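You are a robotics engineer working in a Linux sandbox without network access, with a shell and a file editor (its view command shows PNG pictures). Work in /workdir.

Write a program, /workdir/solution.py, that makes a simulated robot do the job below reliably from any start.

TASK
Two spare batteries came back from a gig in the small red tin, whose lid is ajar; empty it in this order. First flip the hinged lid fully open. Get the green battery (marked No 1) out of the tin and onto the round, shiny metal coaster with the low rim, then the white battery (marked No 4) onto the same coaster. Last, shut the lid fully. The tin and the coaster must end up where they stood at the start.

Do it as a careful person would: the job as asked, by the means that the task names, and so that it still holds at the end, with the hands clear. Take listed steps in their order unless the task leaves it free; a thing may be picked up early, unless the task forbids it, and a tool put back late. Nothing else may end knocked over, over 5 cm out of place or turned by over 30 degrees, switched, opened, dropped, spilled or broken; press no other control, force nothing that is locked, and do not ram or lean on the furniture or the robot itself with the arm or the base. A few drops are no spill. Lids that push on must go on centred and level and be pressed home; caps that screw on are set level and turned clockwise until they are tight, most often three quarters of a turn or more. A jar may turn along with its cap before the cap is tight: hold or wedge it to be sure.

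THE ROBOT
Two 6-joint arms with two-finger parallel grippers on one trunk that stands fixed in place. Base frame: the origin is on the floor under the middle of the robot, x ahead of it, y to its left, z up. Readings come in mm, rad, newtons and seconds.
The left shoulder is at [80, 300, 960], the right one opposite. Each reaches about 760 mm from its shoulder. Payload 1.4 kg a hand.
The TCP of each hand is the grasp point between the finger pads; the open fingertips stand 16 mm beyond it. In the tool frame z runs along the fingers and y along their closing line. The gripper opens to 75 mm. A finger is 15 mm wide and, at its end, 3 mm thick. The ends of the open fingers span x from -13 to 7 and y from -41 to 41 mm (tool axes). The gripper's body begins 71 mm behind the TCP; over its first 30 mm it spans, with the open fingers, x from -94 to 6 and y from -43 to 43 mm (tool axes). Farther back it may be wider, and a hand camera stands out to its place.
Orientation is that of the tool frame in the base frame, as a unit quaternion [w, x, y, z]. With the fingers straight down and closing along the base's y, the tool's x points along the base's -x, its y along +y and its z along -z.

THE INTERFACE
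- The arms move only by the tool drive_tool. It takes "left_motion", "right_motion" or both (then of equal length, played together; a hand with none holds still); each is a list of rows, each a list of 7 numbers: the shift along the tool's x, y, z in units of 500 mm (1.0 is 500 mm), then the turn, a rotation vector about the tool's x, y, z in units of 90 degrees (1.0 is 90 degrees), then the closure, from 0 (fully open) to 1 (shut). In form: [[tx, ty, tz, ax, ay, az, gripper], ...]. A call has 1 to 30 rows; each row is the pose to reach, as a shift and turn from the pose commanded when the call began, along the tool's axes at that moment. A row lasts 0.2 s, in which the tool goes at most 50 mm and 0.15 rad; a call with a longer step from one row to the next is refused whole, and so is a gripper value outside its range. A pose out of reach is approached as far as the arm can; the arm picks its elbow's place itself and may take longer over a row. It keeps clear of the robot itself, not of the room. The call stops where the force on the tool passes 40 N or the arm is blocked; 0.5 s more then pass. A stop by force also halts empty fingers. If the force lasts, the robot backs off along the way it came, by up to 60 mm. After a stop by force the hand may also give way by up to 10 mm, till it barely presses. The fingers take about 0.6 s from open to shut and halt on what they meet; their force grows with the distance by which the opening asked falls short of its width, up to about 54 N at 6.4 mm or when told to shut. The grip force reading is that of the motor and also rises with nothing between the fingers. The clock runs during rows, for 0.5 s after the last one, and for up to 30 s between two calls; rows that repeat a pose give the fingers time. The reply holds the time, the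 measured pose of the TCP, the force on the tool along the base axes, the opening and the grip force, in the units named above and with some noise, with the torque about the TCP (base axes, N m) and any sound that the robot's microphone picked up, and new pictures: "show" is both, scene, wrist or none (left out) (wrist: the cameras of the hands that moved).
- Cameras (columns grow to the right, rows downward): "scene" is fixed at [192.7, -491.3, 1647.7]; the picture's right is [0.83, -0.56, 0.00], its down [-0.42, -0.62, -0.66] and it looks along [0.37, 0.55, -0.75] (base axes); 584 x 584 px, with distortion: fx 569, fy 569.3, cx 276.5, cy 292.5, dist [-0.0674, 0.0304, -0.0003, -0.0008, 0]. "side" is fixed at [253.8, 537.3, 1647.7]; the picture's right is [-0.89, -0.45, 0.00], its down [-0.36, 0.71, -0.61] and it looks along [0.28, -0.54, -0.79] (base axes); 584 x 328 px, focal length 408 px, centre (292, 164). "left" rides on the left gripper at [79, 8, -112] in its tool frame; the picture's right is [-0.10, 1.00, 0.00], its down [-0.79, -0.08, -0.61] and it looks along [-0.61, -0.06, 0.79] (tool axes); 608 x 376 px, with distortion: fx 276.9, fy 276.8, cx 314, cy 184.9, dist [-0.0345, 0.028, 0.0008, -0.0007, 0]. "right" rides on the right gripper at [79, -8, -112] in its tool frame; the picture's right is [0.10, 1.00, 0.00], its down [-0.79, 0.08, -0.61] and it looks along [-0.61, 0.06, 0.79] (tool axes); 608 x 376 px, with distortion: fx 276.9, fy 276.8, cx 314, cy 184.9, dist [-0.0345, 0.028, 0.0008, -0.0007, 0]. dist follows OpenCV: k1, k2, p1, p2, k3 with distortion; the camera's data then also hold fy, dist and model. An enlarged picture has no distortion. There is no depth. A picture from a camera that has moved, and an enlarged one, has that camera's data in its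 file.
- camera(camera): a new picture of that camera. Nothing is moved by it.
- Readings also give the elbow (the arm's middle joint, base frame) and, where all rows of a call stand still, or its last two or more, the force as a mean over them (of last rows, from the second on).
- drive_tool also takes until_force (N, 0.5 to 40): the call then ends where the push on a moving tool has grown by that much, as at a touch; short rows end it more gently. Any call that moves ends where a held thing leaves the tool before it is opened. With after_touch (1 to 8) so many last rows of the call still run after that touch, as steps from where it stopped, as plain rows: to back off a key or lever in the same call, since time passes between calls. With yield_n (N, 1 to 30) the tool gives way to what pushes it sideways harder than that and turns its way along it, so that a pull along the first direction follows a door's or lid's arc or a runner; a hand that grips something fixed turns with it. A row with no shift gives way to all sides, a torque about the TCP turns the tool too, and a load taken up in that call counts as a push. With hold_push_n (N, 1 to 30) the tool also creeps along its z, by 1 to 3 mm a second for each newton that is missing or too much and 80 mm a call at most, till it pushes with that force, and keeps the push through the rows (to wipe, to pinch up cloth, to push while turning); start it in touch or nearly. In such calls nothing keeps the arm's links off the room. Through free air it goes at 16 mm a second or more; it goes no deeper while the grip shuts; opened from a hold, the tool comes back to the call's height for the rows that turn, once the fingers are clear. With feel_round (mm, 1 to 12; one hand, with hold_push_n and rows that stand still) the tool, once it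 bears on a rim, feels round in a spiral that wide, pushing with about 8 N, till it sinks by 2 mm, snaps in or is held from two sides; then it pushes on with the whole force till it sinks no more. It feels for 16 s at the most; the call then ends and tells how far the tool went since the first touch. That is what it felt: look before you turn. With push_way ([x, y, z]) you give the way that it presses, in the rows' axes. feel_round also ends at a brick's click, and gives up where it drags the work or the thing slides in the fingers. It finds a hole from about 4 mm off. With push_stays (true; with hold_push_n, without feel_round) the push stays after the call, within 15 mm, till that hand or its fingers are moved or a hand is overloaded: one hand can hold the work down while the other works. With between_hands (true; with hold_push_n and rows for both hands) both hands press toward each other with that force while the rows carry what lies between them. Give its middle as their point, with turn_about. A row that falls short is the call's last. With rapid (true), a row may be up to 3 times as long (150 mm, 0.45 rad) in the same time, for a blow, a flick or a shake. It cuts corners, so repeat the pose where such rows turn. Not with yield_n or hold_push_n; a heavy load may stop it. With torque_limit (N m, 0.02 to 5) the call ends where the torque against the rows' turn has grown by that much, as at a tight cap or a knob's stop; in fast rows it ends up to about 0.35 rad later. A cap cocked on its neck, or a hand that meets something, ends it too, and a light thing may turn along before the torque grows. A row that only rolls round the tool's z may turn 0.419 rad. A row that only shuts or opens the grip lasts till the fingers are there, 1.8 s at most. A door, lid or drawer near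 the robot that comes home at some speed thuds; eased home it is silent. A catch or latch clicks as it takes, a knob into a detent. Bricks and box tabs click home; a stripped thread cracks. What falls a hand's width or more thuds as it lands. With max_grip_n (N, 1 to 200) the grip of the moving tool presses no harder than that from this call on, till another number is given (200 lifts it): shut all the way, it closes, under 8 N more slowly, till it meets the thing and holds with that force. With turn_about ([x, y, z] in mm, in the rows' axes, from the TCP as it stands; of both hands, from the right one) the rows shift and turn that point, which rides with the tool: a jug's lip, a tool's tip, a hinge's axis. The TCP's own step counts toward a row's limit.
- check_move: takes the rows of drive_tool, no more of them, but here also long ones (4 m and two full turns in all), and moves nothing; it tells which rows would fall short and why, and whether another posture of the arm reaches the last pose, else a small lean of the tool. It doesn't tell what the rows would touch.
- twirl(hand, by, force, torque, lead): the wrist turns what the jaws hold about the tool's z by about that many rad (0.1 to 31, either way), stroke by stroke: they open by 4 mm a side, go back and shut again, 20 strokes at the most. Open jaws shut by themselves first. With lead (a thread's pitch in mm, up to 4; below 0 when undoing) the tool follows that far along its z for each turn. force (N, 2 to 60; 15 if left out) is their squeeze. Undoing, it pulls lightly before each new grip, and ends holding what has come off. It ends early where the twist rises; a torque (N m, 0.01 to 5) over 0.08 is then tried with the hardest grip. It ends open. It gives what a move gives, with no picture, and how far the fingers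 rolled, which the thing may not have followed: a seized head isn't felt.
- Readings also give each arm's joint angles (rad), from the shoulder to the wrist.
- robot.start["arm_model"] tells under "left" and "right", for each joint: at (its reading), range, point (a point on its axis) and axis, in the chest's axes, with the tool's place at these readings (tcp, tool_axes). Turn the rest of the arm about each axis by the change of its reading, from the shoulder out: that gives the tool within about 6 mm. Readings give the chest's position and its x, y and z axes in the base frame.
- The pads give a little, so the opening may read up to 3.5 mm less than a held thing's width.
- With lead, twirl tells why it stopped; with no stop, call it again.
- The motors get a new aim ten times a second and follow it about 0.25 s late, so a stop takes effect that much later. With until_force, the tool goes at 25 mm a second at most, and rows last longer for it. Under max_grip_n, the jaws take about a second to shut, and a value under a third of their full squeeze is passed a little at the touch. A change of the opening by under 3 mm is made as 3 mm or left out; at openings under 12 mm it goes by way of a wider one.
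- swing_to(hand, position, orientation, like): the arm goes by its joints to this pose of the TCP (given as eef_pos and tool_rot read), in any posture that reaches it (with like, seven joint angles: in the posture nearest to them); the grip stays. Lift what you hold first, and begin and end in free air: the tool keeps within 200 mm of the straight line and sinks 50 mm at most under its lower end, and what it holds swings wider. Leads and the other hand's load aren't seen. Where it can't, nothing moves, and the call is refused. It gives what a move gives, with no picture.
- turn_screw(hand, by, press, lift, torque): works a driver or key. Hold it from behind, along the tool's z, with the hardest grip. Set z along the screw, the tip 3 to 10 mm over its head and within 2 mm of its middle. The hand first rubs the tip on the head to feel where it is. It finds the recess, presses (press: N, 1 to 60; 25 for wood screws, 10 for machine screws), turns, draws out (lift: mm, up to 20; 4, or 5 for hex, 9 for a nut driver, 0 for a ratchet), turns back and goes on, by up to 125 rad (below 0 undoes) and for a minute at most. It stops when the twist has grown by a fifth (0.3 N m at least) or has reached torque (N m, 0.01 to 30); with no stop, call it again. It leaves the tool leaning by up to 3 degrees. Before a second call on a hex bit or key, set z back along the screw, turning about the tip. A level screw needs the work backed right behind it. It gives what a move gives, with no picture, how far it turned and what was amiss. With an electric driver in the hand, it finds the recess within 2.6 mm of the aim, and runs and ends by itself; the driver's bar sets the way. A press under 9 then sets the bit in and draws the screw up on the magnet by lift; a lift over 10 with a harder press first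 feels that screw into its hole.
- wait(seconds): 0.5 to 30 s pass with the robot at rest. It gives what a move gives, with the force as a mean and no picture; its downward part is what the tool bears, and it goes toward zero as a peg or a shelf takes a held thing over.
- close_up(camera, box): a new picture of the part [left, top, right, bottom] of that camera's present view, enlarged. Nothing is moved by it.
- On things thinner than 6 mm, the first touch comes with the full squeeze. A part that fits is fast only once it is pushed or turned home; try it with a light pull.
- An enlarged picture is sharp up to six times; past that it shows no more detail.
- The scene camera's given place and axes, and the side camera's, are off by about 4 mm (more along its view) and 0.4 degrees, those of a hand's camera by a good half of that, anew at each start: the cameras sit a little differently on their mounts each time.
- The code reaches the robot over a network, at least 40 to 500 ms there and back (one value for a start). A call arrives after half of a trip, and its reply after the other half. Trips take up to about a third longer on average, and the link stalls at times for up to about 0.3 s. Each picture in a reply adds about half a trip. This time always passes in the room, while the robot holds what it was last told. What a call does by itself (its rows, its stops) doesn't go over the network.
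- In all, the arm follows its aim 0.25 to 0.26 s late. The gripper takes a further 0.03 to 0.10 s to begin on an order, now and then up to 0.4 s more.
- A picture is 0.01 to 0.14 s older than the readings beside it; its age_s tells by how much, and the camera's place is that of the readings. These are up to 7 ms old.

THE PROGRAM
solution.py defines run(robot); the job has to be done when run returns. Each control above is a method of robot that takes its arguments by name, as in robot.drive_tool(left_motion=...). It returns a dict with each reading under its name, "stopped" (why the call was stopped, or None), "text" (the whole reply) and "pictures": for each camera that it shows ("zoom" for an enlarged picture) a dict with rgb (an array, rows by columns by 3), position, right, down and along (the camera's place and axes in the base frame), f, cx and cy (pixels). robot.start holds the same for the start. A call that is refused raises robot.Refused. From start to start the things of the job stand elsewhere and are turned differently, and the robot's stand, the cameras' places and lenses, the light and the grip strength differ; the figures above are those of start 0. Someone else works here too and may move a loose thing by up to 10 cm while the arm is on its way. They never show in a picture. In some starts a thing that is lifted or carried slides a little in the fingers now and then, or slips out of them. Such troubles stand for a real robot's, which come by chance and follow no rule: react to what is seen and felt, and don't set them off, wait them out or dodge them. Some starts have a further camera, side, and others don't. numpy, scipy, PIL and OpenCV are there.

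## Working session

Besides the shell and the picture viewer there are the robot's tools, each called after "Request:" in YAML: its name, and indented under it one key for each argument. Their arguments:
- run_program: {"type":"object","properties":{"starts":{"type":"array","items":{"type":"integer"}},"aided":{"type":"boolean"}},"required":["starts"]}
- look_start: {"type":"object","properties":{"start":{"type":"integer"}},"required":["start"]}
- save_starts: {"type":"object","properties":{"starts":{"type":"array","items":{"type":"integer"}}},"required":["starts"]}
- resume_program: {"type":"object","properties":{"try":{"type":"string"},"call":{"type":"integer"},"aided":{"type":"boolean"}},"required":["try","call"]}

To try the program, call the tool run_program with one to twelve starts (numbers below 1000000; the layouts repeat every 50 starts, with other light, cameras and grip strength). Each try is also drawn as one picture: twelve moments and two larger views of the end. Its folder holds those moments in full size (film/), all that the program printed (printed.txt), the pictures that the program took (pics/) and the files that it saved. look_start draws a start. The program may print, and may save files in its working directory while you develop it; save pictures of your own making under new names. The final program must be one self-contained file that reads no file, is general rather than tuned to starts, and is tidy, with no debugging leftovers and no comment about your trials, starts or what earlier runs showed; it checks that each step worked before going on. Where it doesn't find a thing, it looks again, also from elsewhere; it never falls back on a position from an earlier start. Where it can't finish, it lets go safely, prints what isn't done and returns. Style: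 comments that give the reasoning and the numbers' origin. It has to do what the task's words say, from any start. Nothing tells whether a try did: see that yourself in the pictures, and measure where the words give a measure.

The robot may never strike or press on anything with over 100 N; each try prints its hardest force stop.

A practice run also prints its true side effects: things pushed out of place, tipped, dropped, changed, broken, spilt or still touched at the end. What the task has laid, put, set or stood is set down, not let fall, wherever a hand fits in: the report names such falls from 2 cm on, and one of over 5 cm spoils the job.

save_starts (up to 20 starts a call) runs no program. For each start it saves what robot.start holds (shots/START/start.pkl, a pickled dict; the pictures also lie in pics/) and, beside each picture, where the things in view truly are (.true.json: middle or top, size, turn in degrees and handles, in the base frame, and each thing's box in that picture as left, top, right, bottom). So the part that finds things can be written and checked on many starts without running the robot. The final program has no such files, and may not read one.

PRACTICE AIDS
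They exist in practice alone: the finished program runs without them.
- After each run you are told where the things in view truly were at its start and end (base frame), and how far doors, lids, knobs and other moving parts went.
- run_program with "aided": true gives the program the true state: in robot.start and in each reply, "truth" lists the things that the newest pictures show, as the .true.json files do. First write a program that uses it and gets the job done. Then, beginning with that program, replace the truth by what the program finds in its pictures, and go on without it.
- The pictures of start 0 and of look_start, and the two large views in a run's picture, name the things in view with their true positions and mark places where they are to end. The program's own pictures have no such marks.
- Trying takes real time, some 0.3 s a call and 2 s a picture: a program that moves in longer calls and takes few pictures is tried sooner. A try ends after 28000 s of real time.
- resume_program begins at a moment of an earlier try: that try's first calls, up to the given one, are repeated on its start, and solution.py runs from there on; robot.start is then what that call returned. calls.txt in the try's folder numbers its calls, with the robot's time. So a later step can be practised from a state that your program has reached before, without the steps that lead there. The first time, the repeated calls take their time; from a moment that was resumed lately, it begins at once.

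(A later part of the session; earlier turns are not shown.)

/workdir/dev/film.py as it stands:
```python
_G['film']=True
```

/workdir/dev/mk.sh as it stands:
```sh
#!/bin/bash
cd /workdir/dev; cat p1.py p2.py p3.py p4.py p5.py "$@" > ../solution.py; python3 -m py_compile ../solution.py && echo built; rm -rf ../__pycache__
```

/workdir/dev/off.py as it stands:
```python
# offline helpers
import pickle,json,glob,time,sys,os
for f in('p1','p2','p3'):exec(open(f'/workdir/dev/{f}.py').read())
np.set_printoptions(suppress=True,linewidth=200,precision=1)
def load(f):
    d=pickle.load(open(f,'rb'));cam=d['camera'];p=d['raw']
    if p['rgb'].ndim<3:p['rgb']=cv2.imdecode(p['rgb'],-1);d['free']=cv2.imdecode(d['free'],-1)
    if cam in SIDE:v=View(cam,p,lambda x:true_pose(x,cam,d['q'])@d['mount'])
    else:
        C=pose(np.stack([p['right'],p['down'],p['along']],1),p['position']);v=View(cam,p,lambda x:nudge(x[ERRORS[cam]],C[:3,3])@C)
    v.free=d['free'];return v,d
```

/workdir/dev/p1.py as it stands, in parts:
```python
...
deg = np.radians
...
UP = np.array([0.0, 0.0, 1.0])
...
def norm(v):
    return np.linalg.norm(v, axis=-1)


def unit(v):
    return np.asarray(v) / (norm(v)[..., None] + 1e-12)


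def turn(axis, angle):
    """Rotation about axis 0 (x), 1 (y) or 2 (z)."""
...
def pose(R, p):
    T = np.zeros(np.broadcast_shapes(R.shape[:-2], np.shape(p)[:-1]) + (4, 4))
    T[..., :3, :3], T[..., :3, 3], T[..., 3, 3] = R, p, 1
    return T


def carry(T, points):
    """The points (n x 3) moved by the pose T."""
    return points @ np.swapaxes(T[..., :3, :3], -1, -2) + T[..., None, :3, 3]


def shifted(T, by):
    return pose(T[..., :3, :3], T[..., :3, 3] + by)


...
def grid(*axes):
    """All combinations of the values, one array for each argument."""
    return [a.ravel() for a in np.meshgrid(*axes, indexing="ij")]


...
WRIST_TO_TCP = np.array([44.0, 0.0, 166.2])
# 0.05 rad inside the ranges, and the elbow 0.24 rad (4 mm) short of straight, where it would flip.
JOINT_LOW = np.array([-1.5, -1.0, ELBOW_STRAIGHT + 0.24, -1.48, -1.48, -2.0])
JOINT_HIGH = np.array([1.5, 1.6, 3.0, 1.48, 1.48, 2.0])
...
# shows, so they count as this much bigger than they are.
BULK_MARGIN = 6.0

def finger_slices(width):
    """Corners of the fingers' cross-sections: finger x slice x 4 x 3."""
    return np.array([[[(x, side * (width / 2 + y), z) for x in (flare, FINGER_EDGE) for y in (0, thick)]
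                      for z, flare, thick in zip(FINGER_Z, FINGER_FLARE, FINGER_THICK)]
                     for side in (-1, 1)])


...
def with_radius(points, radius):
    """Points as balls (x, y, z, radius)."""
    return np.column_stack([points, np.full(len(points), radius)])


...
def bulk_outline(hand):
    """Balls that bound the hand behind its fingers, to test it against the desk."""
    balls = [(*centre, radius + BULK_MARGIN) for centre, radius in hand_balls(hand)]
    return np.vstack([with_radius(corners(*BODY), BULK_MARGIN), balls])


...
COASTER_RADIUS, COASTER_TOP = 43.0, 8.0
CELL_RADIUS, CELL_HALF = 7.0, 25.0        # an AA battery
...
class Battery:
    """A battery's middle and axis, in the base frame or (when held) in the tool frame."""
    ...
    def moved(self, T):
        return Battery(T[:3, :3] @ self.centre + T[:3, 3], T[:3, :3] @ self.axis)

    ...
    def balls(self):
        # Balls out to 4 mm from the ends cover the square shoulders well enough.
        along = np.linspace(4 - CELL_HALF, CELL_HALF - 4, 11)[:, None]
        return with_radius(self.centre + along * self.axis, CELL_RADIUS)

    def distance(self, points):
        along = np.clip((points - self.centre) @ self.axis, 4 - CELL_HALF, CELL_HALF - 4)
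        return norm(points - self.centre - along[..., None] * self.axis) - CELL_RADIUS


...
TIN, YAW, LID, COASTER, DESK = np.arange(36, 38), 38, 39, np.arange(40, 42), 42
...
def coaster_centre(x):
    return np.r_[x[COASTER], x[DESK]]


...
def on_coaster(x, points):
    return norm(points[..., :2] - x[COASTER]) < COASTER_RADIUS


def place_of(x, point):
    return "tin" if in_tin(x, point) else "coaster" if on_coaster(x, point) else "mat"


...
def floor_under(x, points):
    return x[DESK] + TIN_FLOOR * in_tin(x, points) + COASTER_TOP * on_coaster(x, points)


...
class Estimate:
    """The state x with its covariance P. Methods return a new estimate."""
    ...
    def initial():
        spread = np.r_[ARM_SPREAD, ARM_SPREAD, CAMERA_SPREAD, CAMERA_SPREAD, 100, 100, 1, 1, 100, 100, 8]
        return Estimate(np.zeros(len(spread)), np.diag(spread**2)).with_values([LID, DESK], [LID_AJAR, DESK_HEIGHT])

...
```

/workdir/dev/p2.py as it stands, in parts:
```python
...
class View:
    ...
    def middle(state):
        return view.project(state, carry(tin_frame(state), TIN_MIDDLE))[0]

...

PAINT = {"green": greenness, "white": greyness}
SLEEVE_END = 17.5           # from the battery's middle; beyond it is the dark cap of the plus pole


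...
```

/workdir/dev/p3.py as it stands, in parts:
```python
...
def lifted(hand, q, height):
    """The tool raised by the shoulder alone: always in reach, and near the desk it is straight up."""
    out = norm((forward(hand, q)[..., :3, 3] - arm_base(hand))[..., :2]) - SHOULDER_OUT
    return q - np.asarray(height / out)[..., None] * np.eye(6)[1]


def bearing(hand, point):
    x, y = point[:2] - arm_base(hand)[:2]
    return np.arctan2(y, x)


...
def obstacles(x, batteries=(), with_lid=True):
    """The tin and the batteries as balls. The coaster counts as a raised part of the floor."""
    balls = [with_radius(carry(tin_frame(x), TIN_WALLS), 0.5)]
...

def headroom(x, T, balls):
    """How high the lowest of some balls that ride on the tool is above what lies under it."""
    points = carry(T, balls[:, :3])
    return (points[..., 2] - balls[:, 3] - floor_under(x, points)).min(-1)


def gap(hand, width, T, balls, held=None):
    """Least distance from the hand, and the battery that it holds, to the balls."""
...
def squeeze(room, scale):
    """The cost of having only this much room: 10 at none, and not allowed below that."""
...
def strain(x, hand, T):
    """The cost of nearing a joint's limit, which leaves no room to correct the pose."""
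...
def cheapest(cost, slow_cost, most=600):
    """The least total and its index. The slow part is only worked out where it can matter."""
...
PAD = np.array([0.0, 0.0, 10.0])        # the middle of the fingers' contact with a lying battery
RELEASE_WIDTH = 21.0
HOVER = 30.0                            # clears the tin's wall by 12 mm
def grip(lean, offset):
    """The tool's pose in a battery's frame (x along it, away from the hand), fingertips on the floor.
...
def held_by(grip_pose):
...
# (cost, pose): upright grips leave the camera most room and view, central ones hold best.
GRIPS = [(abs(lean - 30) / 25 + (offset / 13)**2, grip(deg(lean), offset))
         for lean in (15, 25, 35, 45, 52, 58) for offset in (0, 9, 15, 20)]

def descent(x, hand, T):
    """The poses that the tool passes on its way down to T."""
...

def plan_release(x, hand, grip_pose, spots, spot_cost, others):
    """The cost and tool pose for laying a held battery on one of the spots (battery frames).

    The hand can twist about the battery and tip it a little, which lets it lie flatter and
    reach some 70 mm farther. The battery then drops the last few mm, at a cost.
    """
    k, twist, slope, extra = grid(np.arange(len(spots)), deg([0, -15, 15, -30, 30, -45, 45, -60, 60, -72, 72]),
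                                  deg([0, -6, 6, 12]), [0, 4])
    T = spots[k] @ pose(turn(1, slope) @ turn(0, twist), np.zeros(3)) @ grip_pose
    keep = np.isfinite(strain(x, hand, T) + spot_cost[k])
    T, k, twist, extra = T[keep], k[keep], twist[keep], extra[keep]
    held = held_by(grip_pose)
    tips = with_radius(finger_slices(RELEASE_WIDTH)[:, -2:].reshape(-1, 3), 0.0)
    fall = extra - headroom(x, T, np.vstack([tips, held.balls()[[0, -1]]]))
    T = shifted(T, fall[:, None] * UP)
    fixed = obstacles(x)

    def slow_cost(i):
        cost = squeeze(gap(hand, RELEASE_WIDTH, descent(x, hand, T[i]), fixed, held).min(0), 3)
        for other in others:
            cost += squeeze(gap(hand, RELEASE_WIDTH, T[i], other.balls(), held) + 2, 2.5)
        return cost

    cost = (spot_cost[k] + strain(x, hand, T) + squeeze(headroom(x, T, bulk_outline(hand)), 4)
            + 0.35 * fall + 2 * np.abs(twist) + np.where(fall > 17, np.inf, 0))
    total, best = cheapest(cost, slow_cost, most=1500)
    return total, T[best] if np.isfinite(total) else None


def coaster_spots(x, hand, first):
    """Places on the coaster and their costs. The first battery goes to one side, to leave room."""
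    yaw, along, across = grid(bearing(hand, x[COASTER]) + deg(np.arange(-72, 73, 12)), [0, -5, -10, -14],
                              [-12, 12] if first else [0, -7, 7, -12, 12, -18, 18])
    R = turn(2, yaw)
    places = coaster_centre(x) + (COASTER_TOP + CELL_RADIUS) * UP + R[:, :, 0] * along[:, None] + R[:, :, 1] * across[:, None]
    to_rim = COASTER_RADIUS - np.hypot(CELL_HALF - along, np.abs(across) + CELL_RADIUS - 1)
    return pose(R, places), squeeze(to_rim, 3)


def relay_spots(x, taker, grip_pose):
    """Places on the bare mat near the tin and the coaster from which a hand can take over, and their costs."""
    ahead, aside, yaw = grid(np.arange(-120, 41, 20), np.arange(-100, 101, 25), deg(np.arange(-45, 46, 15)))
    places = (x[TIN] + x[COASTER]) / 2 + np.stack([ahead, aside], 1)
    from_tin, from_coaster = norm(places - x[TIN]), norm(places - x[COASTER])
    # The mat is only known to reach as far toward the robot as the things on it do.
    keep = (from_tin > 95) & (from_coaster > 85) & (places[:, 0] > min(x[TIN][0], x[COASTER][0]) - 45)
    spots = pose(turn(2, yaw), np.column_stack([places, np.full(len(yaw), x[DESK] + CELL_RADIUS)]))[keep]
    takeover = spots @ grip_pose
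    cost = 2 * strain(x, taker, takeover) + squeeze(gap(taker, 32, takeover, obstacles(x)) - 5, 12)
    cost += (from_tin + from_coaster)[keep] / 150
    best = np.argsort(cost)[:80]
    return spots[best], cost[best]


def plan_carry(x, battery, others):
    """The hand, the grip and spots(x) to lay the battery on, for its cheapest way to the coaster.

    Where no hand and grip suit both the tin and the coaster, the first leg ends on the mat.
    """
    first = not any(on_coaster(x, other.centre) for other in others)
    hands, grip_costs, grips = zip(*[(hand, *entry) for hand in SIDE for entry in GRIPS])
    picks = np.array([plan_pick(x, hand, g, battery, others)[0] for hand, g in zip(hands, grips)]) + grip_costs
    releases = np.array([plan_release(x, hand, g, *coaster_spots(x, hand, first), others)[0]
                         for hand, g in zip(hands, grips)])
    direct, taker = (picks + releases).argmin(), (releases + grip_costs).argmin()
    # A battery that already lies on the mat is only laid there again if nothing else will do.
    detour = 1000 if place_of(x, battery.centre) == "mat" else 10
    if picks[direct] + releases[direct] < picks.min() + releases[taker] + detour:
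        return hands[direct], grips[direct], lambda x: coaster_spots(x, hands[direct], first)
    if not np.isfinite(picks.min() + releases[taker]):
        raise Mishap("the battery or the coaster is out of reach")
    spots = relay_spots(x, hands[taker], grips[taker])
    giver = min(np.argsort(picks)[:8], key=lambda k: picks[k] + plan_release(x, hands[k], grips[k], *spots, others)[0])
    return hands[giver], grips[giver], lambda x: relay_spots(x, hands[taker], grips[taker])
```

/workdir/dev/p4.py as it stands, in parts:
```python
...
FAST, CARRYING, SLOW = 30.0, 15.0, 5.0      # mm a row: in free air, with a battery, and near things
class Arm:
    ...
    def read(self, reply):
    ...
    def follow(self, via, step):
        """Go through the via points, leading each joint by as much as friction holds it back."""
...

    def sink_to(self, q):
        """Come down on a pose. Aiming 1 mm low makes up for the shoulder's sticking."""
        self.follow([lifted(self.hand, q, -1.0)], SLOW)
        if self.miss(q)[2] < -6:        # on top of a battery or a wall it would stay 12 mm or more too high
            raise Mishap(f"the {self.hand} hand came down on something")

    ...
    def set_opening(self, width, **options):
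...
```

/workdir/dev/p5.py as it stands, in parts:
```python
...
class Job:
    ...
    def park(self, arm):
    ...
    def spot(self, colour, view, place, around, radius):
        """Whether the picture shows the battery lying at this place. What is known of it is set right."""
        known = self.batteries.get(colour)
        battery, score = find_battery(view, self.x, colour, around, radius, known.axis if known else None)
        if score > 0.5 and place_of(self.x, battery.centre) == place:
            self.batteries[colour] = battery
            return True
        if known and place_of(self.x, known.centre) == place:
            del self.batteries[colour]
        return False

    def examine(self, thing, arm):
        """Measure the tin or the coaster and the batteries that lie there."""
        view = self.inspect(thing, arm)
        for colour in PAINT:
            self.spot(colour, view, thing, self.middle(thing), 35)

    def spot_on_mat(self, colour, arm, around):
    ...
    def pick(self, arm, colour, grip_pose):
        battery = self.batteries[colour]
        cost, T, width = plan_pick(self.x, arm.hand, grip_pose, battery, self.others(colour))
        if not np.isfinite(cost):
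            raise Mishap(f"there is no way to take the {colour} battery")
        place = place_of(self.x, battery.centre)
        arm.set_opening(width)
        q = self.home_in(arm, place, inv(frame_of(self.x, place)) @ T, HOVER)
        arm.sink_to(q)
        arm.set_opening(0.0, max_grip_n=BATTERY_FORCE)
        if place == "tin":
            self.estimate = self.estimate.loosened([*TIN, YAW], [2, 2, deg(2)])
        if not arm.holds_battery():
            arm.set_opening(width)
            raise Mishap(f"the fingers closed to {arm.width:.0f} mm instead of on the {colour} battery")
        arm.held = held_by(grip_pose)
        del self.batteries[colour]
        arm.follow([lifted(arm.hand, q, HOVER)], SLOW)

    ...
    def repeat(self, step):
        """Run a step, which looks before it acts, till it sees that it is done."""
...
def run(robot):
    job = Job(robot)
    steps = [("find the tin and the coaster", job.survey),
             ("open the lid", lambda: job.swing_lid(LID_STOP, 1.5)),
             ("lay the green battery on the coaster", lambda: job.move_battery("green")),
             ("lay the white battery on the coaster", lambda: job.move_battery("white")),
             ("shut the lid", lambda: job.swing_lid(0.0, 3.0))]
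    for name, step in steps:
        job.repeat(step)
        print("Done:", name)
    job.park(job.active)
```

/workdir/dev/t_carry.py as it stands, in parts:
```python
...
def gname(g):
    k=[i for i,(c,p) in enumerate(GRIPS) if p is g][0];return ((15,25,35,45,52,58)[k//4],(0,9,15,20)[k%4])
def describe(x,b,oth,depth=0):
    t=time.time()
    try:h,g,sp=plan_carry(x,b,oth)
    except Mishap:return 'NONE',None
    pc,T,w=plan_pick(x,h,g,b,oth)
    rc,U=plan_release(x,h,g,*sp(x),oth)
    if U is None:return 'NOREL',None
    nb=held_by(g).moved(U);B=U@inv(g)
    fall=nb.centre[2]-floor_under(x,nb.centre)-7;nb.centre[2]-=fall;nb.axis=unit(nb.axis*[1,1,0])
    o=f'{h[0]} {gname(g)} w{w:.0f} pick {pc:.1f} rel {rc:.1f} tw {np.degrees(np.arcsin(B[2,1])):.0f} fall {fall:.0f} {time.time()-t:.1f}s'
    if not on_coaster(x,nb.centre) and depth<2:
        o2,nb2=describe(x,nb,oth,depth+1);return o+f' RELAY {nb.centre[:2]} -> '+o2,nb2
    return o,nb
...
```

View /tmp/o.png

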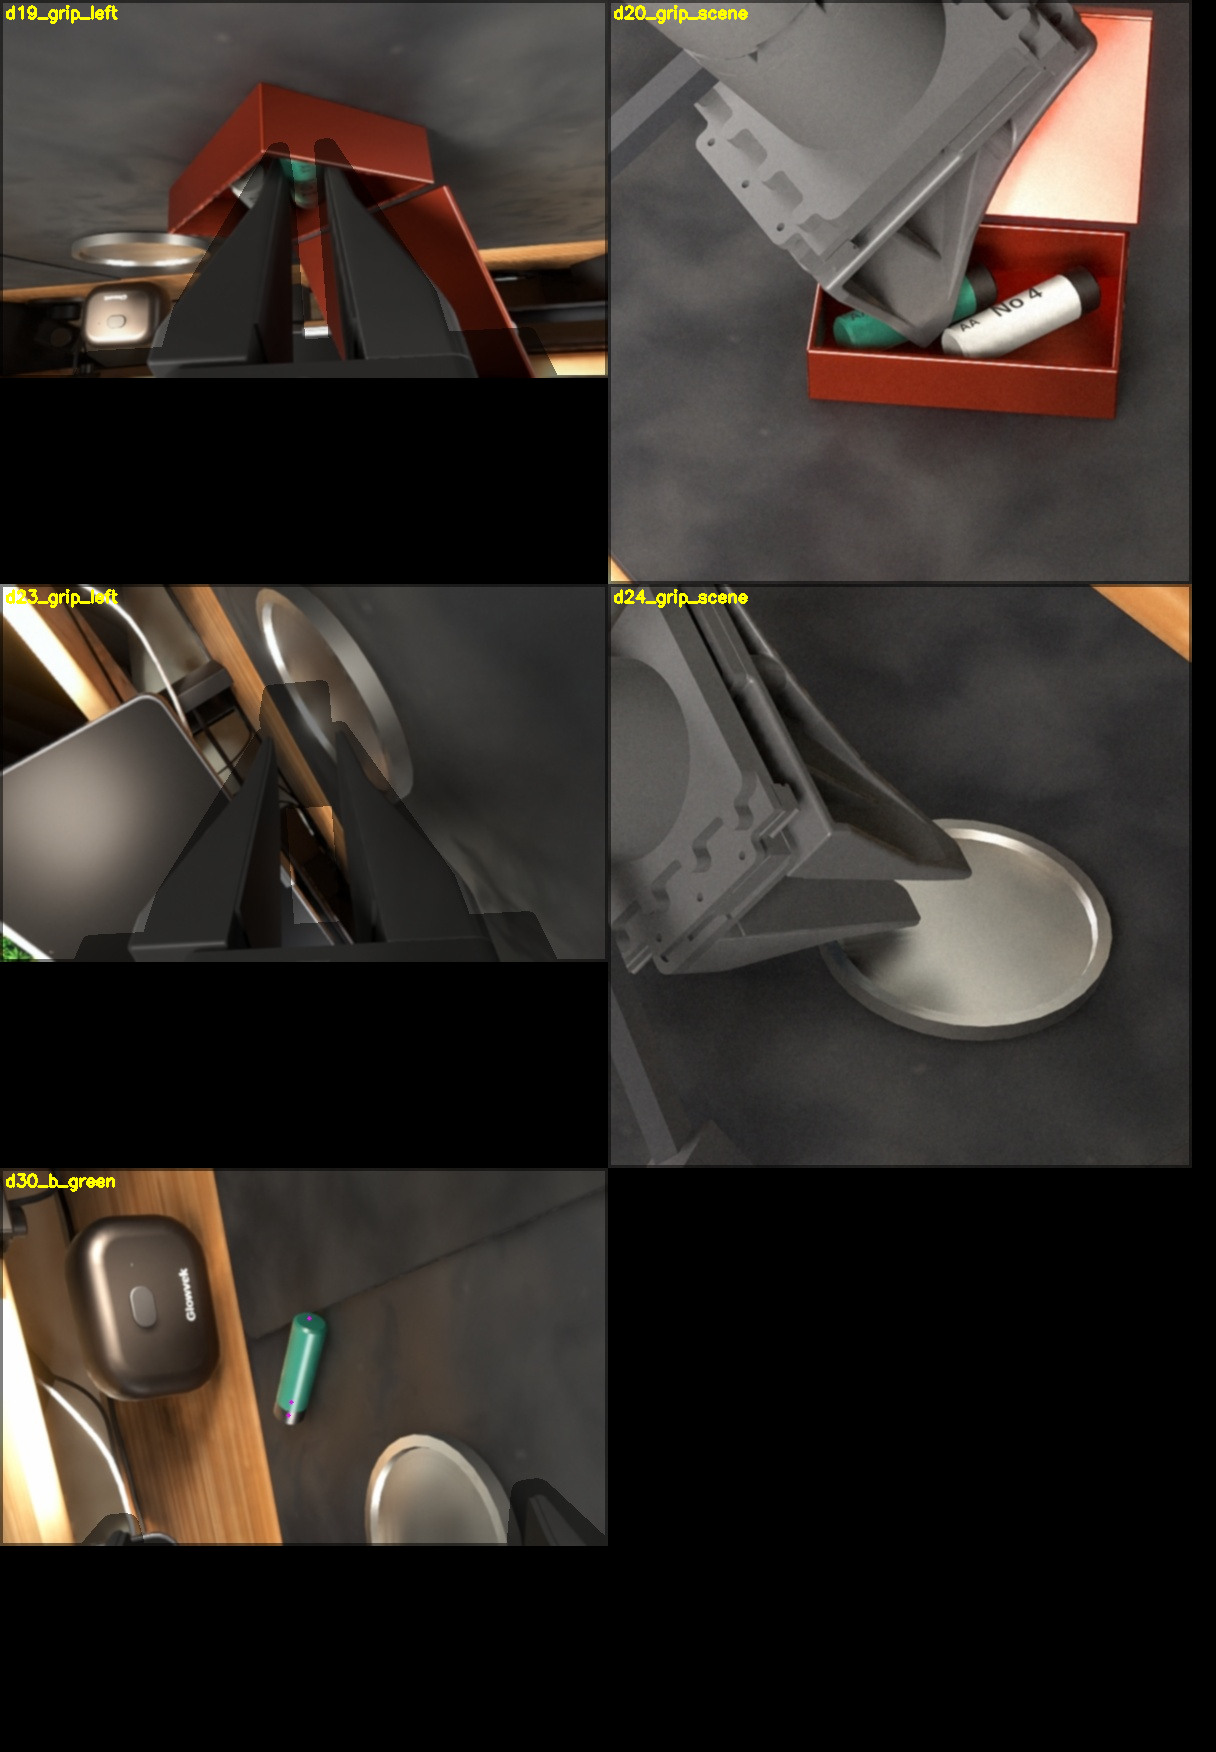

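```bash
cd /workdir/dev; cat > t_r.py <<'E'
exec(open('off.py').read())
x=Estimate.initial().x;x[TIN]=(0,900);x[COASTER]=(0,-900)
h='right'
for off in(20,):
 for lean in(45,50,53):
  g=grip(deg(lean),off);held=held_by(g)
  print('lean',lean,'pick headroom',headroom(x,pose(np.eye(3),[600,0,940])@g,bulk_outline(h)).round(1))
  for tw in(0,-20,20,-25,25,-30,30,-35,35,-40,40,-45,45):
    best=(0,)
    for sl in(-6,-3,0,3,6):
      d,yaw=grid(np.arange(660,800,1.),deg(np.arange(-50,51,5)))
      sp=pose(turn(2,yaw),np.stack([60+d,-300+0*d,948+0*d],1))
      T=sp@pose(turn(1,deg(sl))@turn(0,deg(tw)),np.zeros(3))@g
      tips=with_radius(finger_slices(16.5)[:,-2:].reshape(-1,3),0.)
      fall=8-headroom(x,T,np.vstack([tips,held.balls()[[0,-1]]]));T=shifted(T,fall[:,None]*UP)
      ok=np.isfinite(strain(x,h,T))&(headroom(x,T,bulk_outline(h))>0)
      if ok.any():
        k=np.argmax(d*ok);best=max(best,(d[k],np.degrees(yaw[k]).round(),sl,fall[k].round(1),headroom(x,T[k],bulk_outline(h)).round(1)))
    print('  ',tw,*best)
E
python3 t_r.py
```

```text
lean 45 pick headroom 17.8
   0 686.0 0.0 -6 2.2 9.6
   -20 701.0 20.0 -6 5.5 13.8
   20 701.0 -25.0 -6 5.5 8.0
   -25 709.0 25.0 -6 6.2 14.0
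   25 709.0 -30.0 -6 6.2 6.9
   -30 719.0 30.0 -6 6.8 13.9
   30 719.0 -30.0 -6 6.8 5.5
   -35 729.0 35.0 -6 7.2 13.4
   35 729.0 -35.0 -6 7.2 3.8
   -40 740.0 40.0 -6 7.7 12.6
   40 740.0 -40.0 -6 7.7 1.8
   -45 750.0 40.0 -6 8.0 11.5
   45 742.0 -45.0 -3 7.0 7.7
lean 50 pick headroom 4.3
   0 694.0 -5.0 -3 1.1 4.1
   -20 720.0 20.0 -6 5.4 0.8
   20 708.0 -20.0 -3 4.4 3.4
   -25 727.0 25.0 -6 6.1 1.5
   25 716.0 -25.0 -3 5.1 2.7
   -30 734.0 25.0 -6 6.7 1.9
   30 724.0 -30.0 -3 5.7 1.8
   -35 743.0 30.0 -6 7.2 2.1
   35 733.0 -35.0 -3 6.2 0.7
   -40 751.0 30.0 -6 7.6 2.0
   40 734.0 -40.0 0 5.6 7.7
   -45 760.0 35.0 -6 7.9 1.7
   45 745.0 -40.0 0 5.9 6.3
lean 53 pick headroom -4.0
   0 694.0 -5.0 0 0.0 4.0
   -20 719.0 15.0 -3 4.4 1.4
   20 708.0 -20.0 0 3.4 3.9
   -25 726.0 20.0 -3 5.1 2.3
   25 715.0 -25.0 0 4.1 3.4
   -30 733.0 25.0 -3 5.7 3.1
   30 723.0 -30.0 0 4.7 2.9
   -35 742.0 30.0 -3 6.2 3.6
   35 732.0 -30.0 0 5.2 2.2
   -40 750.0 30.0 -3 6.6 4.0
   40 741.0 -35.0 0 5.6 1.4
   -45 759.0 35.0 -3 6.9 4.1
   45 751.0 -35.0 0 5.9 0.4
```

```bash
cd /workdir/runs/011_start17; sed -n 48,62p calls.txt | cut -c1-150; cat > /workdir/solution.py <<'E'
import numpy as np
def show(r,tag):
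    t=r['truth'];t=t['things'] if isinstance(t,dict) else t
    print(tag,r.get('t'),r.get('left_eef_pos'),[(k['centre'],k['yaw']) for k in t if 'battery' in k['name'] or 'coaster' in k['name']])
def run(robot):
    def mv(d,n,g):
        return robot.drive_tool(left_motion=[[*(np.array(d)*(k+1)/n/500),0,0,0,g] for k in range(n)],show='both')
    show(mv([0,0,-4],4,0.72),'up')
    show(mv([0,0,0],4,0.0),'open')
    show(mv([0,-28,0],10,0.0),'near')
    show(mv([0,-6,0],3,0.0),'push 10mm/s')
    for k in range(4):show(mv([0,0,0],1,0.0),'wait')
    show(mv([0,-12,0],2,0.0),'push 30mm/s')
    for k in range(5):show(mv([0,0,0],1,0.0),'wait')
E
```

```text
48 117.5 s drive_tool
49 118.0 s close_up
50 118.7 s close_up
51 122.6 s drive_tool
52 126.4 s drive_tool
53 126.9 s close_up
54 129.1 s drive_tool
55 131.0 s drive_tool
56 132.7 s drive_tool
57 133.2 s close_up
58 135.4 s drive_tool
59 137.2 s drive_tool
60 139.0 s drive_tool
61 142.0 s drive_tool
62 144.7 s drive_tool
```

Request:
resume_program:
  try: "011_start17"
  call: 62
  aided: true

```text
start 17: the program ran to its end; ended at 172 s after 14 calls; force stops 0; side effects: coaster is still touched; picture: runs/013_start17/film.png
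truly, at the start (base frame, mm): pick tin lid middle [521.0, 101.0, 971.0], turned to 29.6 degrees (shut 0.0, open 115.0); rechargeable battery middle [508.0, 110.0, 942.0], turned -90.0 degrees; metal coaster middle [522.0, -20.0, 937.0], turned 70.0 degrees; rechargeable battery middle [533.0, 90.0, 942.0], turned -90.0 degrees; desk up key middle [382.0, -546.0, 887.0], slid to -0.0 (shut 0.0, open 2.0); desk down key middle [382.0, -572.0, 887.0], slid to -0.0 (shut 0.0, open 2.0); clear key middle [520.0, 369.0, 946.0], slid to -0.0 (shut 0.0, open 2.0); keypad full stop key middle [520.0, 388.0, 946.0], slid to -0.0 (shut 0.0, open 2.0); keypad zero key middle [520.0, 416.0, 946.0], slid to -0.0 (shut 0.0, open 2.0); right arrow key middle [520.0, 449.0, 946.0], slid to -0.0 (shut 0.0, open 2.0); down arrow key middle [520.0, 468.0, 946.0], slid to -0.0 (shut 0.0, open 2.0); keypad enter key middle [540.0, 369.0, 947.0], slid to -0.0 (shut 0.0, open 2.0); keypad three key middle [540.0, 388.0, 947.0], slid to -0.0 (shut 0.0, open 2.0); keypad two key middle [540.0, 406.0, 947.0], slid to -0.0 (shut 0.0, open 2.0); left arrow key middle [520.0, 486.0, 946.0], slid to -0.0 (shut 0.0, open 2.0); keypad one key middle [540.0, 425.0, 947.0], slid to -0.0 (shut 0.0, open 2.0)
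truly, at the end (base frame, mm): pick tin lid middle [550.0, 136.0, 986.0], turned to 115.0 degrees (shut 0.0, open 115.0); rechargeable battery middle [525.0, -22.0, 948.0], turned 67.0 degrees; metal coaster middle [523.0, -18.0, 937.0], turned 69.0 degrees; rechargeable battery middle [532.0, 90.0, 942.0], turned -90.0 degrees; pick tin middle [520.0, 100.0, 943.0], turned -40.0 degrees; desk mat middle [582.0, 113.0, 932.0], turned -90.0 degrees; desk up key middle [382.0, -546.0, 887.0], slid to -0.0 (shut 0.0, open 2.0); desk down key middle [382.0, -572.0, 887.0], slid to -0.0 (shut 0.0, open 2.0); mouse pad middle [585.0, -301.0, 934.0], turned -90.0 degrees; sit key middle [382.0, -598.0, 887.0], slid to -0.0 (shut 0.0, open 2.0); desk middle [773.0, 84.0, 889.0], slid to 0.1 (shut 0.0, open 170.0); stand key middle [382.0, -624.0, 887.0], slid to -0.0 (shut 0.0, open 2.0); speaker key middle [804.0, -138.0, 973.0], slid to -0.0 (shut 0.0, open 2.0); earbud case middle [786.0, -194.0, 1058.0], turned -90.0 degrees; small speaker middle [828.0, -140.0, 965.0], turned -94.0 degrees; earbud case lid middle [788.0, -188.0, 1098.0], turned to -0.0 degrees (shut 0.0, open 95.0)
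truly, parts that move: pick tin lid turns from 0 (shut) to 115 (open) degrees: 29.6 at the start, 29.6 to 115 on the way, 115 at the end; desk up key slides from 0 (shut) to 2 (open) mm: -0 at the start, -0 to -0 on the way, -0 at the end; desk down key slides from 0 (shut) to 2 (open) mm: -0 at the start, -0 to -0 on the way, -0 at the end; clear key slides from 0 (shut) to 2 (open) mm: -0 at the start, -0 to -0 on the way, -0 at the end; keypad full stop key slides from 0 (shut) to 2 (open) mm: -0 at the start, -0 to -0 on the way, -0 at the end; keypad zero key slides from 0 (shut) to 2 (open) mm: -0 at the start, -0 to -0 on the way, -0 at the end; right arrow key slides from 0 (shut) to 2 (open) mm: -0 at the start, -0 to -0 on the way, -0 at the end; down arrow key slides from 0 (shut) to 2 (open) mm: -0 at the start, -0 to -0 on the way, -0 at the end
up 146.5 [522.5, -12.2, 964.1] [([529.0, -10.0, 948.0], -113.0), ([522.0, -20.0, 937.0], 70.0), ([532.0, 90.0, 942.0], -90.0)]
open 149.2 [521.7, -15.2, 964.6] [([530.0, -9.0, 948.0], -113.0), ([523.0, -17.0, 937.0], 69.0), ([532.0, 90.0, 942.0], -90.0)]
near 152.6 [510.8, -34.5, 964.4] [([530.0, -9.0, 948.0], -113.0), ([523.0, -17.0, 937.0], 69.0), ([532.0, 90.0, 942.0], -90.0)]
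push 10mm/s 154.7 [509.1, -39.8, 964.2] [([530.0, -9.0, 948.0], -113.0), ([523.0, -17.0, 937.0], 69.0), ([532.0, 90.0, 942.0], -90.0)]
wait 156.3 [509.1, -39.9, 964.0] [([530.0, -9.0, 948.0], -113.0), ([523.0, -17.0, 937.0], 69.0), ([532.0, 90.0, 942.0], -90.0)]
wait 158.0 [509.1, -40.0, 964.0] [([530.0, -9.0, 948.0], -113.0), ([523.0, -17.0, 937.0], 69.0), ([532.0, 90.0, 942.0], -90.0)]
wait 159.6 [509.1, -40.1, 964.0] [([530.0, -9.0, 948.0], -113.0), ([523.0, -17.0, 937.0], 69.0), ([532.0, 90.0, 942.0], -90.0)]
wait 161.3 [509.1, -40.2, 964.0] [([530.0, -9.0, 948.0], -113.0), ([523.0, -17.0, 937.0], 69.0), ([532.0, 90.0, 942.0], -90.0)]
push 30mm/s 163.2 [505.6, -49.1, 963.8] [([525.0, -21.0, 948.0], -113.0), ([523.0, -18.0, 937.0], 69.0), ([532.0, 90.0, 942.0], -90.0)]
wait 164.8 [505.4, -49.4, 963.9] [([525.0, -22.0, 948.0], 67.0), ([523.0, -18.0, 937.0], 69.0), ([532.0, 90.0, 942.0], -90.0)]
wait 166.5 [505.4, -49.5, 963.9] [([525.0, -22.0, 948.0], 67.0), ([523.0, -18.0, 937.0], 69.0), ([532.0, 90.0, 942.0], -90.0)]
wait 168.1 [505.3, -49.6, 963.9] [([525.0, -22.0, 948.0], 67.0), ([523.0, -18.0, 937.0], 69.0), ([532.0, 90.0, 942.0], -90.0)]
wait 169.8 [505.3, -49.7, 964.0] [([525.0, -22.0, 948.0], 67.0), ([523.0, -18.0, 937.0], 69.0), ([532.0, 90.0, 942.0], -90.0)]
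wait 171.4 [505.3, -49.9, 964.0] [([525.0, -22.0, 948.0], 67.0), ([523.0, -18.0, 937.0], 69.0), ([532.0, 90.0, 942.0], -90.0)]
```

```bash
cd /workdir/dev; python3 - <<'E'
s=open('p3.py').read()
a=s.index("def plan_release");b=s.index("def relay_spots")
s=s[:a]+'''def plan_release(x, hand, grip_pose, spots, spot_cost, others):
    """The cost and tool pose for laying a held battery on one of the spots (battery frames).

    Upright, the hand's camera meets the desk before the arm is at full stretch. Twisting the
    hand about the battery adds up to 55 mm of reach, but then the battery rolls some 5 mm down
    the lower finger. Up to 39 degrees the upper fingertip is low enough to stop it.
    """
    k, twist, slope = grid(np.arange(len(spots)), deg([0, -12, 12, -20, 20, -26, 26, -31, 31, -35, 35, -39, 39]),
                           deg([0, -3, -6]))
    roll_way = np.outer(-8 * np.sin(twist), [0, 1, 0])
    T = spots[k] @ pose(turn(1, slope) @ turn(0, twist), roll_way) @ grip_pose
    keep = np.isfinite(strain(x, hand, shifted(T, np.outer(8 * np.abs(twist), UP))))
    T, k, twist, slope = T[keep], k[keep], twist[keep], slope[keep]
    held = held_by(grip_pose)
    tips = with_radius(finger_slices(RELEASE_WIDTH)[:, -1].reshape(-1, 3), 0.0)
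    fall = -headroom(x, T, np.vstack([tips, held.balls()[[0, -1]]]), floor=floor_under(x, spots[k, None, :3, 3]))
    T = shifted(T, fall[:, None] * UP)
    fixed = obstacles(x)

    def slow_cost(i):
        cost = squeeze(gap(hand, RELEASE_WIDTH, descent(x, hand, T[i]), fixed, held).min(0), 3)
        for other in others:
            cost += squeeze(gap(hand, RELEASE_WIDTH, T[i], other.balls()), 2)
        return cost

    cost = (spot_cost[k] + strain(x, hand, T) + 0.5 * squeeze(headroom(x, T, bulk_outline(hand)), 4)
            + 22 * twist**2 + 12 * np.abs(slope))
    total, best = cheapest(cost, slow_cost)
    return total, T[best] if np.isfinite(total) else None


def coaster_spots(x, hand, others):
    """Places on the coaster and their costs. The first battery takes the far side, to leave room."""
    others = [other for other in others if on_coaster(x, other.centre)]
    askew, along, across = grid(deg(np.arange(-48, 49, 8)), [0, -6, -12, -17, -22],
                                [0, -6, 6, -11, 11, -15, 15, -19, 19] if others else [-8, 8, -12, 12])
    R = turn(2, bearing(hand, x[COASTER]) + askew)
    places = coaster_centre(x) + (COASTER_TOP + CELL_RADIUS) * UP + along[:, None] * R[:, :, 0] + across[:, None] * R[:, :, 1]
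    spots = pose(R, places)
    # An end may stick out over the edge by 6 mm at the most.
    cost = squeeze(COASTER_RADIUS + 6 - np.hypot(CELL_HALF - along, across), 4)
    if others:
        balls = Battery(np.zeros(3), np.eye(3)[0]).balls()[:, :3]
        cost += (across / 18)**2 + squeeze(others[0].distance(carry(spots, balls)).min(1) - CELL_RADIUS - 3, 3)
    else:
        cost += (12 - np.abs(across)) / 3 + np.where(across * askew > 0, np.inf, 0)
    return spots[np.isfinite(cost)], cost[np.isfinite(cost)]


'''+s[b:]
s=s.replace('''def headroom(x, T, balls):
    """How high the lowest of some balls that ride on the tool is above what lies under it."""
    points = carry(T, balls[:, :3])
    return (points[..., 2] - balls[:, 3] - floor_under(x, points)).min(-1)''','''def headroom(x, T, balls):
    """How high the lowest of some balls that ride on the tool is above what lies under it."""
    points = carry(T, balls[:, :3])
    return (points[..., 2] - balls[:, 3] - floor_under(x, points)).min(-1)''')
s=s.replace('''    fall = -headroom(x, T, np.vstack([tips, held.balls()[[0, -1]]]), floor=floor_under(x, spots[k, None, :3, 3]))
''','''    lowest = np.vstack([tips, held.balls()[[0, -1]]])
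    fall = floor_under(x, spots[k, :3, 3]) - (carry(T, lowest[:, :3])[..., 2] - lowest[:, 3]).min(1)
''')
s=s.replace("RELEASE_WIDTH = 21.0","RELEASE_WIDTH = 16.3                    # the least that the jaws open from a battery")
s=s.replace('''    first = not any(on_coaster(x, other.centre) for other in others)
''','').replace("coaster_spots(x, hand, first)","coaster_spots(x, hand, others)").replace("coaster_spots(x, hands[direct], first)","coaster_spots(x, hands[direct], others)")
s=s.replace("for lean in (15, 25, 35, 45, 52, 58) for offset in (0, 9, 15, 20)]","for lean in (15, 25, 35, 43, 50) for offset in (0, 9, 15, 21)]")
s=s.replace("(offset / 13)**2","(offset / 15)**2")
open('p3.py','w').write(s)
s=open('p1.py').read()
s=s.replace("BULK_MARGIN = 6.0","BULK_MARGIN = 4.0")
s=s.replace("the elbow 0.24 rad (4 mm) short","the elbow 0.2 rad (3 mm) short").replace("ELBOW_STRAIGHT + 0.24","ELBOW_STRAIGHT + 0.2")
open('p1.py','w').write(s)
s=open('t_carry.py').read()
s=s.replace("(15,25,35,45,52,58)[k//4],(0,9,15,20)[k%4]","(15,25,35,43,50)[k//4],(0,9,15,21)[k%4]")
s=s.replace("    fall=nb","    nb.centre+=8*B[2,1]*unit(np.cross(UP,nb.axis))\n    fall=nb").replace("fall {fall:.0f}","fall {fall:.0f} r {norm(nb.centre[:2]-x[COASTER]):.0f}")
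open('t_carry.py','w').write(s)
E
time python3 t_carry.py 0 1 2 3 12 48 35 21 17 44 13 41 11
```

```text
0 [620. 100.] [734. -16.] | l (43, 0) w20 pick 6.3 rel 2.2 tw 0 fall 0 r 157 0.7s RELAY [577.2  -7.8] -> r (50, 21) w32 pick 2.2 rel 9.8 tw -26 fall 6 r 17 0.7s || l (43, 0) w20 pick 3.6 rel 2.2 tw 0 fall 0 r 157 0.8s RELAY [577.2  -7.8] -> r (50, 21) w32 pick 2.2 rel 8.7 tw -26 fall 5 r 19 0.8s
1 [620. 100.] [777. -55.] | l (43, 0) w20 pick 6.3 rel 2.8 tw 0 fall 0 r 205 0.6s RELAY [578.7  -2.2] -> r (50, 21) w32 pick 2.1 rel 17.5 tw -39 fall 8 r 21 0.5s || l (43, 0) w20 pick 3.6 rel 2.8 tw 0 fall 0 r 205 0.6s RELAY [578.7  -2.2] -> r (50, 21) w32 pick 2.1 rel 14.3 tw -35 fall 7 r 19 0.5s
2 [620. 100.] [760.  -3.] | l (43, 0) w20 pick 6.3 rel 3.1 tw 0 fall 1 r 170 0.6s RELAY [590.2  -1.2] -> r (50, 21) w32 pick 2.1 rel 18.4 tw -39 fall 8 r 19 0.5s || l (43, 0) w20 pick 3.6 rel 3.1 tw 0 fall 1 r 170 0.6s RELAY [590.2  -1.2] -> r (50, 21) w32 pick 2.1 rel 15.4 tw -35 fall 7 r 22 0.5s
3 [620.   0.] [745. -70.] | r (50, 0) w20 pick 11.8 rel 12.2 tw -31 fall 5 r 17 0.6s || r (50, 0) w24 pick 8.7 rel 10.8 tw -31 fall 5 r 20 0.5s
12 [620. 100.] [752.  -3.] | l (43, 0) w20 pick 6.3 rel 2.8 tw 0 fall 0 r 166 0.6s RELAY [586.2  -1.2] -> r (50, 21) w32 pick 2.4 rel 15.5 tw -39 fall 8 r 17 0.5s || l (43, 0) w20 pick 3.6 rel 2.8 tw 0 fall 0 r 166 0.6s RELAY [586.2  -1.2] -> r (50, 21) w32 pick 2.4 rel 13.2 tw -31 fall 7 r 19 0.5s
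48 [620. 100.] [767.   9.] | NONE || 
35 [620. 100.] [764.  -7.] | l (43, 0) w20 pick 6.3 rel 3.1 tw -12 fall 2 r 172 0.6s RELAY [592.2  -3.2] -> r (50, 21) w32 pick 2.1 rel 19.3 tw -39 fall 8 r 19 0.5s || l (43, 0) w20 pick 3.6 rel 3.1 tw -12 fall 2 r 172 0.6s RELAY [592.2  -3.2] -> r (50, 21) w32 pick 2.1 rel 15.8 tw -35 fall 7 r 22 0.5s
21 [620.   0.] [ 780. -126.] | r (50, 0) w20 pick 11.8 rel 17.6 tw -39 fall 5 r 21 0.5s || r (50, 0) w24 pick 8.7 rel 14.3 tw -39 fall 5 r 20 0.5s
17 [520. 100.] [522. -20.] | l (35, 0) w20 pick 4.6 rel 0.1 tw 0 fall 0 r 12 1.7s || l (35, 0) w24 pick 1.7 rel 1.5 tw 0 fall 0 r 19 1.4s
44 [570. 100.] [734. -53.] | l (35, 0) w20 pick 4.7 rel 2.6 tw 0 fall 0 r 208 0.8s RELAY [532.2  -1.2] -> r (50, 21) w32 pick 2.1 rel 7.0 tw -26 fall 5 r 17 0.7s || l (35, 0) w24 pick 1.9 rel 2.6 tw 0 fall 0 r 208 0.8s RELAY [532.2  -1.2] -> r (50, 15) w32 pick 2.1 rel 7.3 tw -20 fall 4 r 19 0.8s
13 [570. 100.] [703.  39.] | l (35, 0) w20 pick 4.7 rel 2.2 tw 0 fall 0 r 172 1.6s RELAY [536.7  -5.2] -> l (50, 15) w32 pick 2.1 rel 4.4 tw -12 fall 3 r 17 1.5s || l (35, 0) w24 pick 1.9 rel 2.2 tw 0 fall 0 r 172 2.7s RELAY [536.7  -5.2] -> l (50, 21) w32 pick 2.1 rel 7.3 tw 0 fall 1 r 22 2.7s
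41 [570. 150.] [680.  24.] | l (43, 0) w20 pick 6.2 rel 6.3 tw -20 fall 3 r 17 0.9s || l (43, 0) w20 pick 3.1 rel 6.1 tw -20 fall 3 r 16 1.0s
11 [570. 100.] [681. -46.] | l (35, 0) w20 pick 4.7 rel 2.1 tw 0 fall 0 r 163 1.2s RELAY [525.7   2.2] -> r (43, 15) w32 pick 0.1 rel 2.5 tw 0 fall 2 r 13 1.0s || l (43, 0) w20 pick 3.1 rel 10.7 tw -31 fall 5 r 20 0.8s
real	0m34.083s
user	0m30.273s
sys	0m3.925s
```

```bash
cd /workdir/dev; python3 - <<'E'
s=open('p5.py').read()
s=s.replace('''        arm.held = held_by(grip_pose)
        del''','''        arm.held = held_by(grip_pose)
        arm.held.axis *= np.sign(arm.held.moved(T).axis @ battery.axis)         # which end has the cap
        del''')
s=s.replace('''        arm.sink_to(q)
        arm.set_opening(RELEASE_WIDTH)
''','''        arm.sink_to(q, 2.0)
        arm.set_opening(RELEASE_WIDTH)
        self.robot.wait(seconds=1.0)            # for the battery to come to rest between the fingers
''').replace("        arm.sink_to(q)\n","        arm.sink_to(q, 1.0)\n")
s=s.replace("if score > 0.5 and","if score > LEAST_SCORE[colour] and")
s=s.replace('''        for colour in PAINT:
            self.spot(colour, view, thing, self.middle(thing), 35)''','''        for colour in PAINT:
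            if colour not in self.batteries or place_of(self.x, self.batteries[colour].centre) == thing:
                self.spot(colour, view, thing, self.middle(thing), 35)''')
s=s.replace('''    for name, step in steps:
        job.repeat(step)
        print("Done:", name)
    job.park(job.active)''','''    try:
        while steps:
            job.repeat(steps[0][1])
            print("Done:", steps.pop(0)[0])
    except (Failed, Mishap, robot.Refused) as reason:
        print(f"Stopped, as {reason}. Not done:", "; ".join(name for name, _ in steps))
    job.park(job.active)''')
open('p5.py','w').write(s)
s=open('p2.py').read()
s=s.replace('''PAINT = {"green": greenness, "white": greyness}
''','''PAINT = {"green": greenness, "white": greyness}
LEAST_SCORE = {"green": 0.5, "white": 0.64}         # the coaster's bright rim can score 0.55 as white
''')
open('p2.py','w').write(s)
s=open('p4.py').read()
s=s.replace('''    def sink_to(self, q):
        """Come down on a pose. Aiming 1 mm low makes up for the shoulder's sticking."""
        self.follow([lifted(self.hand, q, -1.0)], SLOW)''','''    def sink_to(self, q, deeper):
        """Come down on a pose, aiming some mm deeper to make sure of the touch."""
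        self.follow([lifted(self.hand, q, -deeper)], SLOW)''')
open('p4.py','w').write(s)
E
./mk.sh dbg.py film.py; cat > show.sh <<'E'
#!/bin/bash
# compact log of a run
cut -c1-170 /workdir/runs/$1*/printed.txt | grep -v "^    \(left\|right\) to" | sed 's/ tin \[/ t[/; s/ yaw / y/; s/ desk / d/' | grep -v "${2:-zzzz}"
E
chmod +x show.sh
```

```text
built
```

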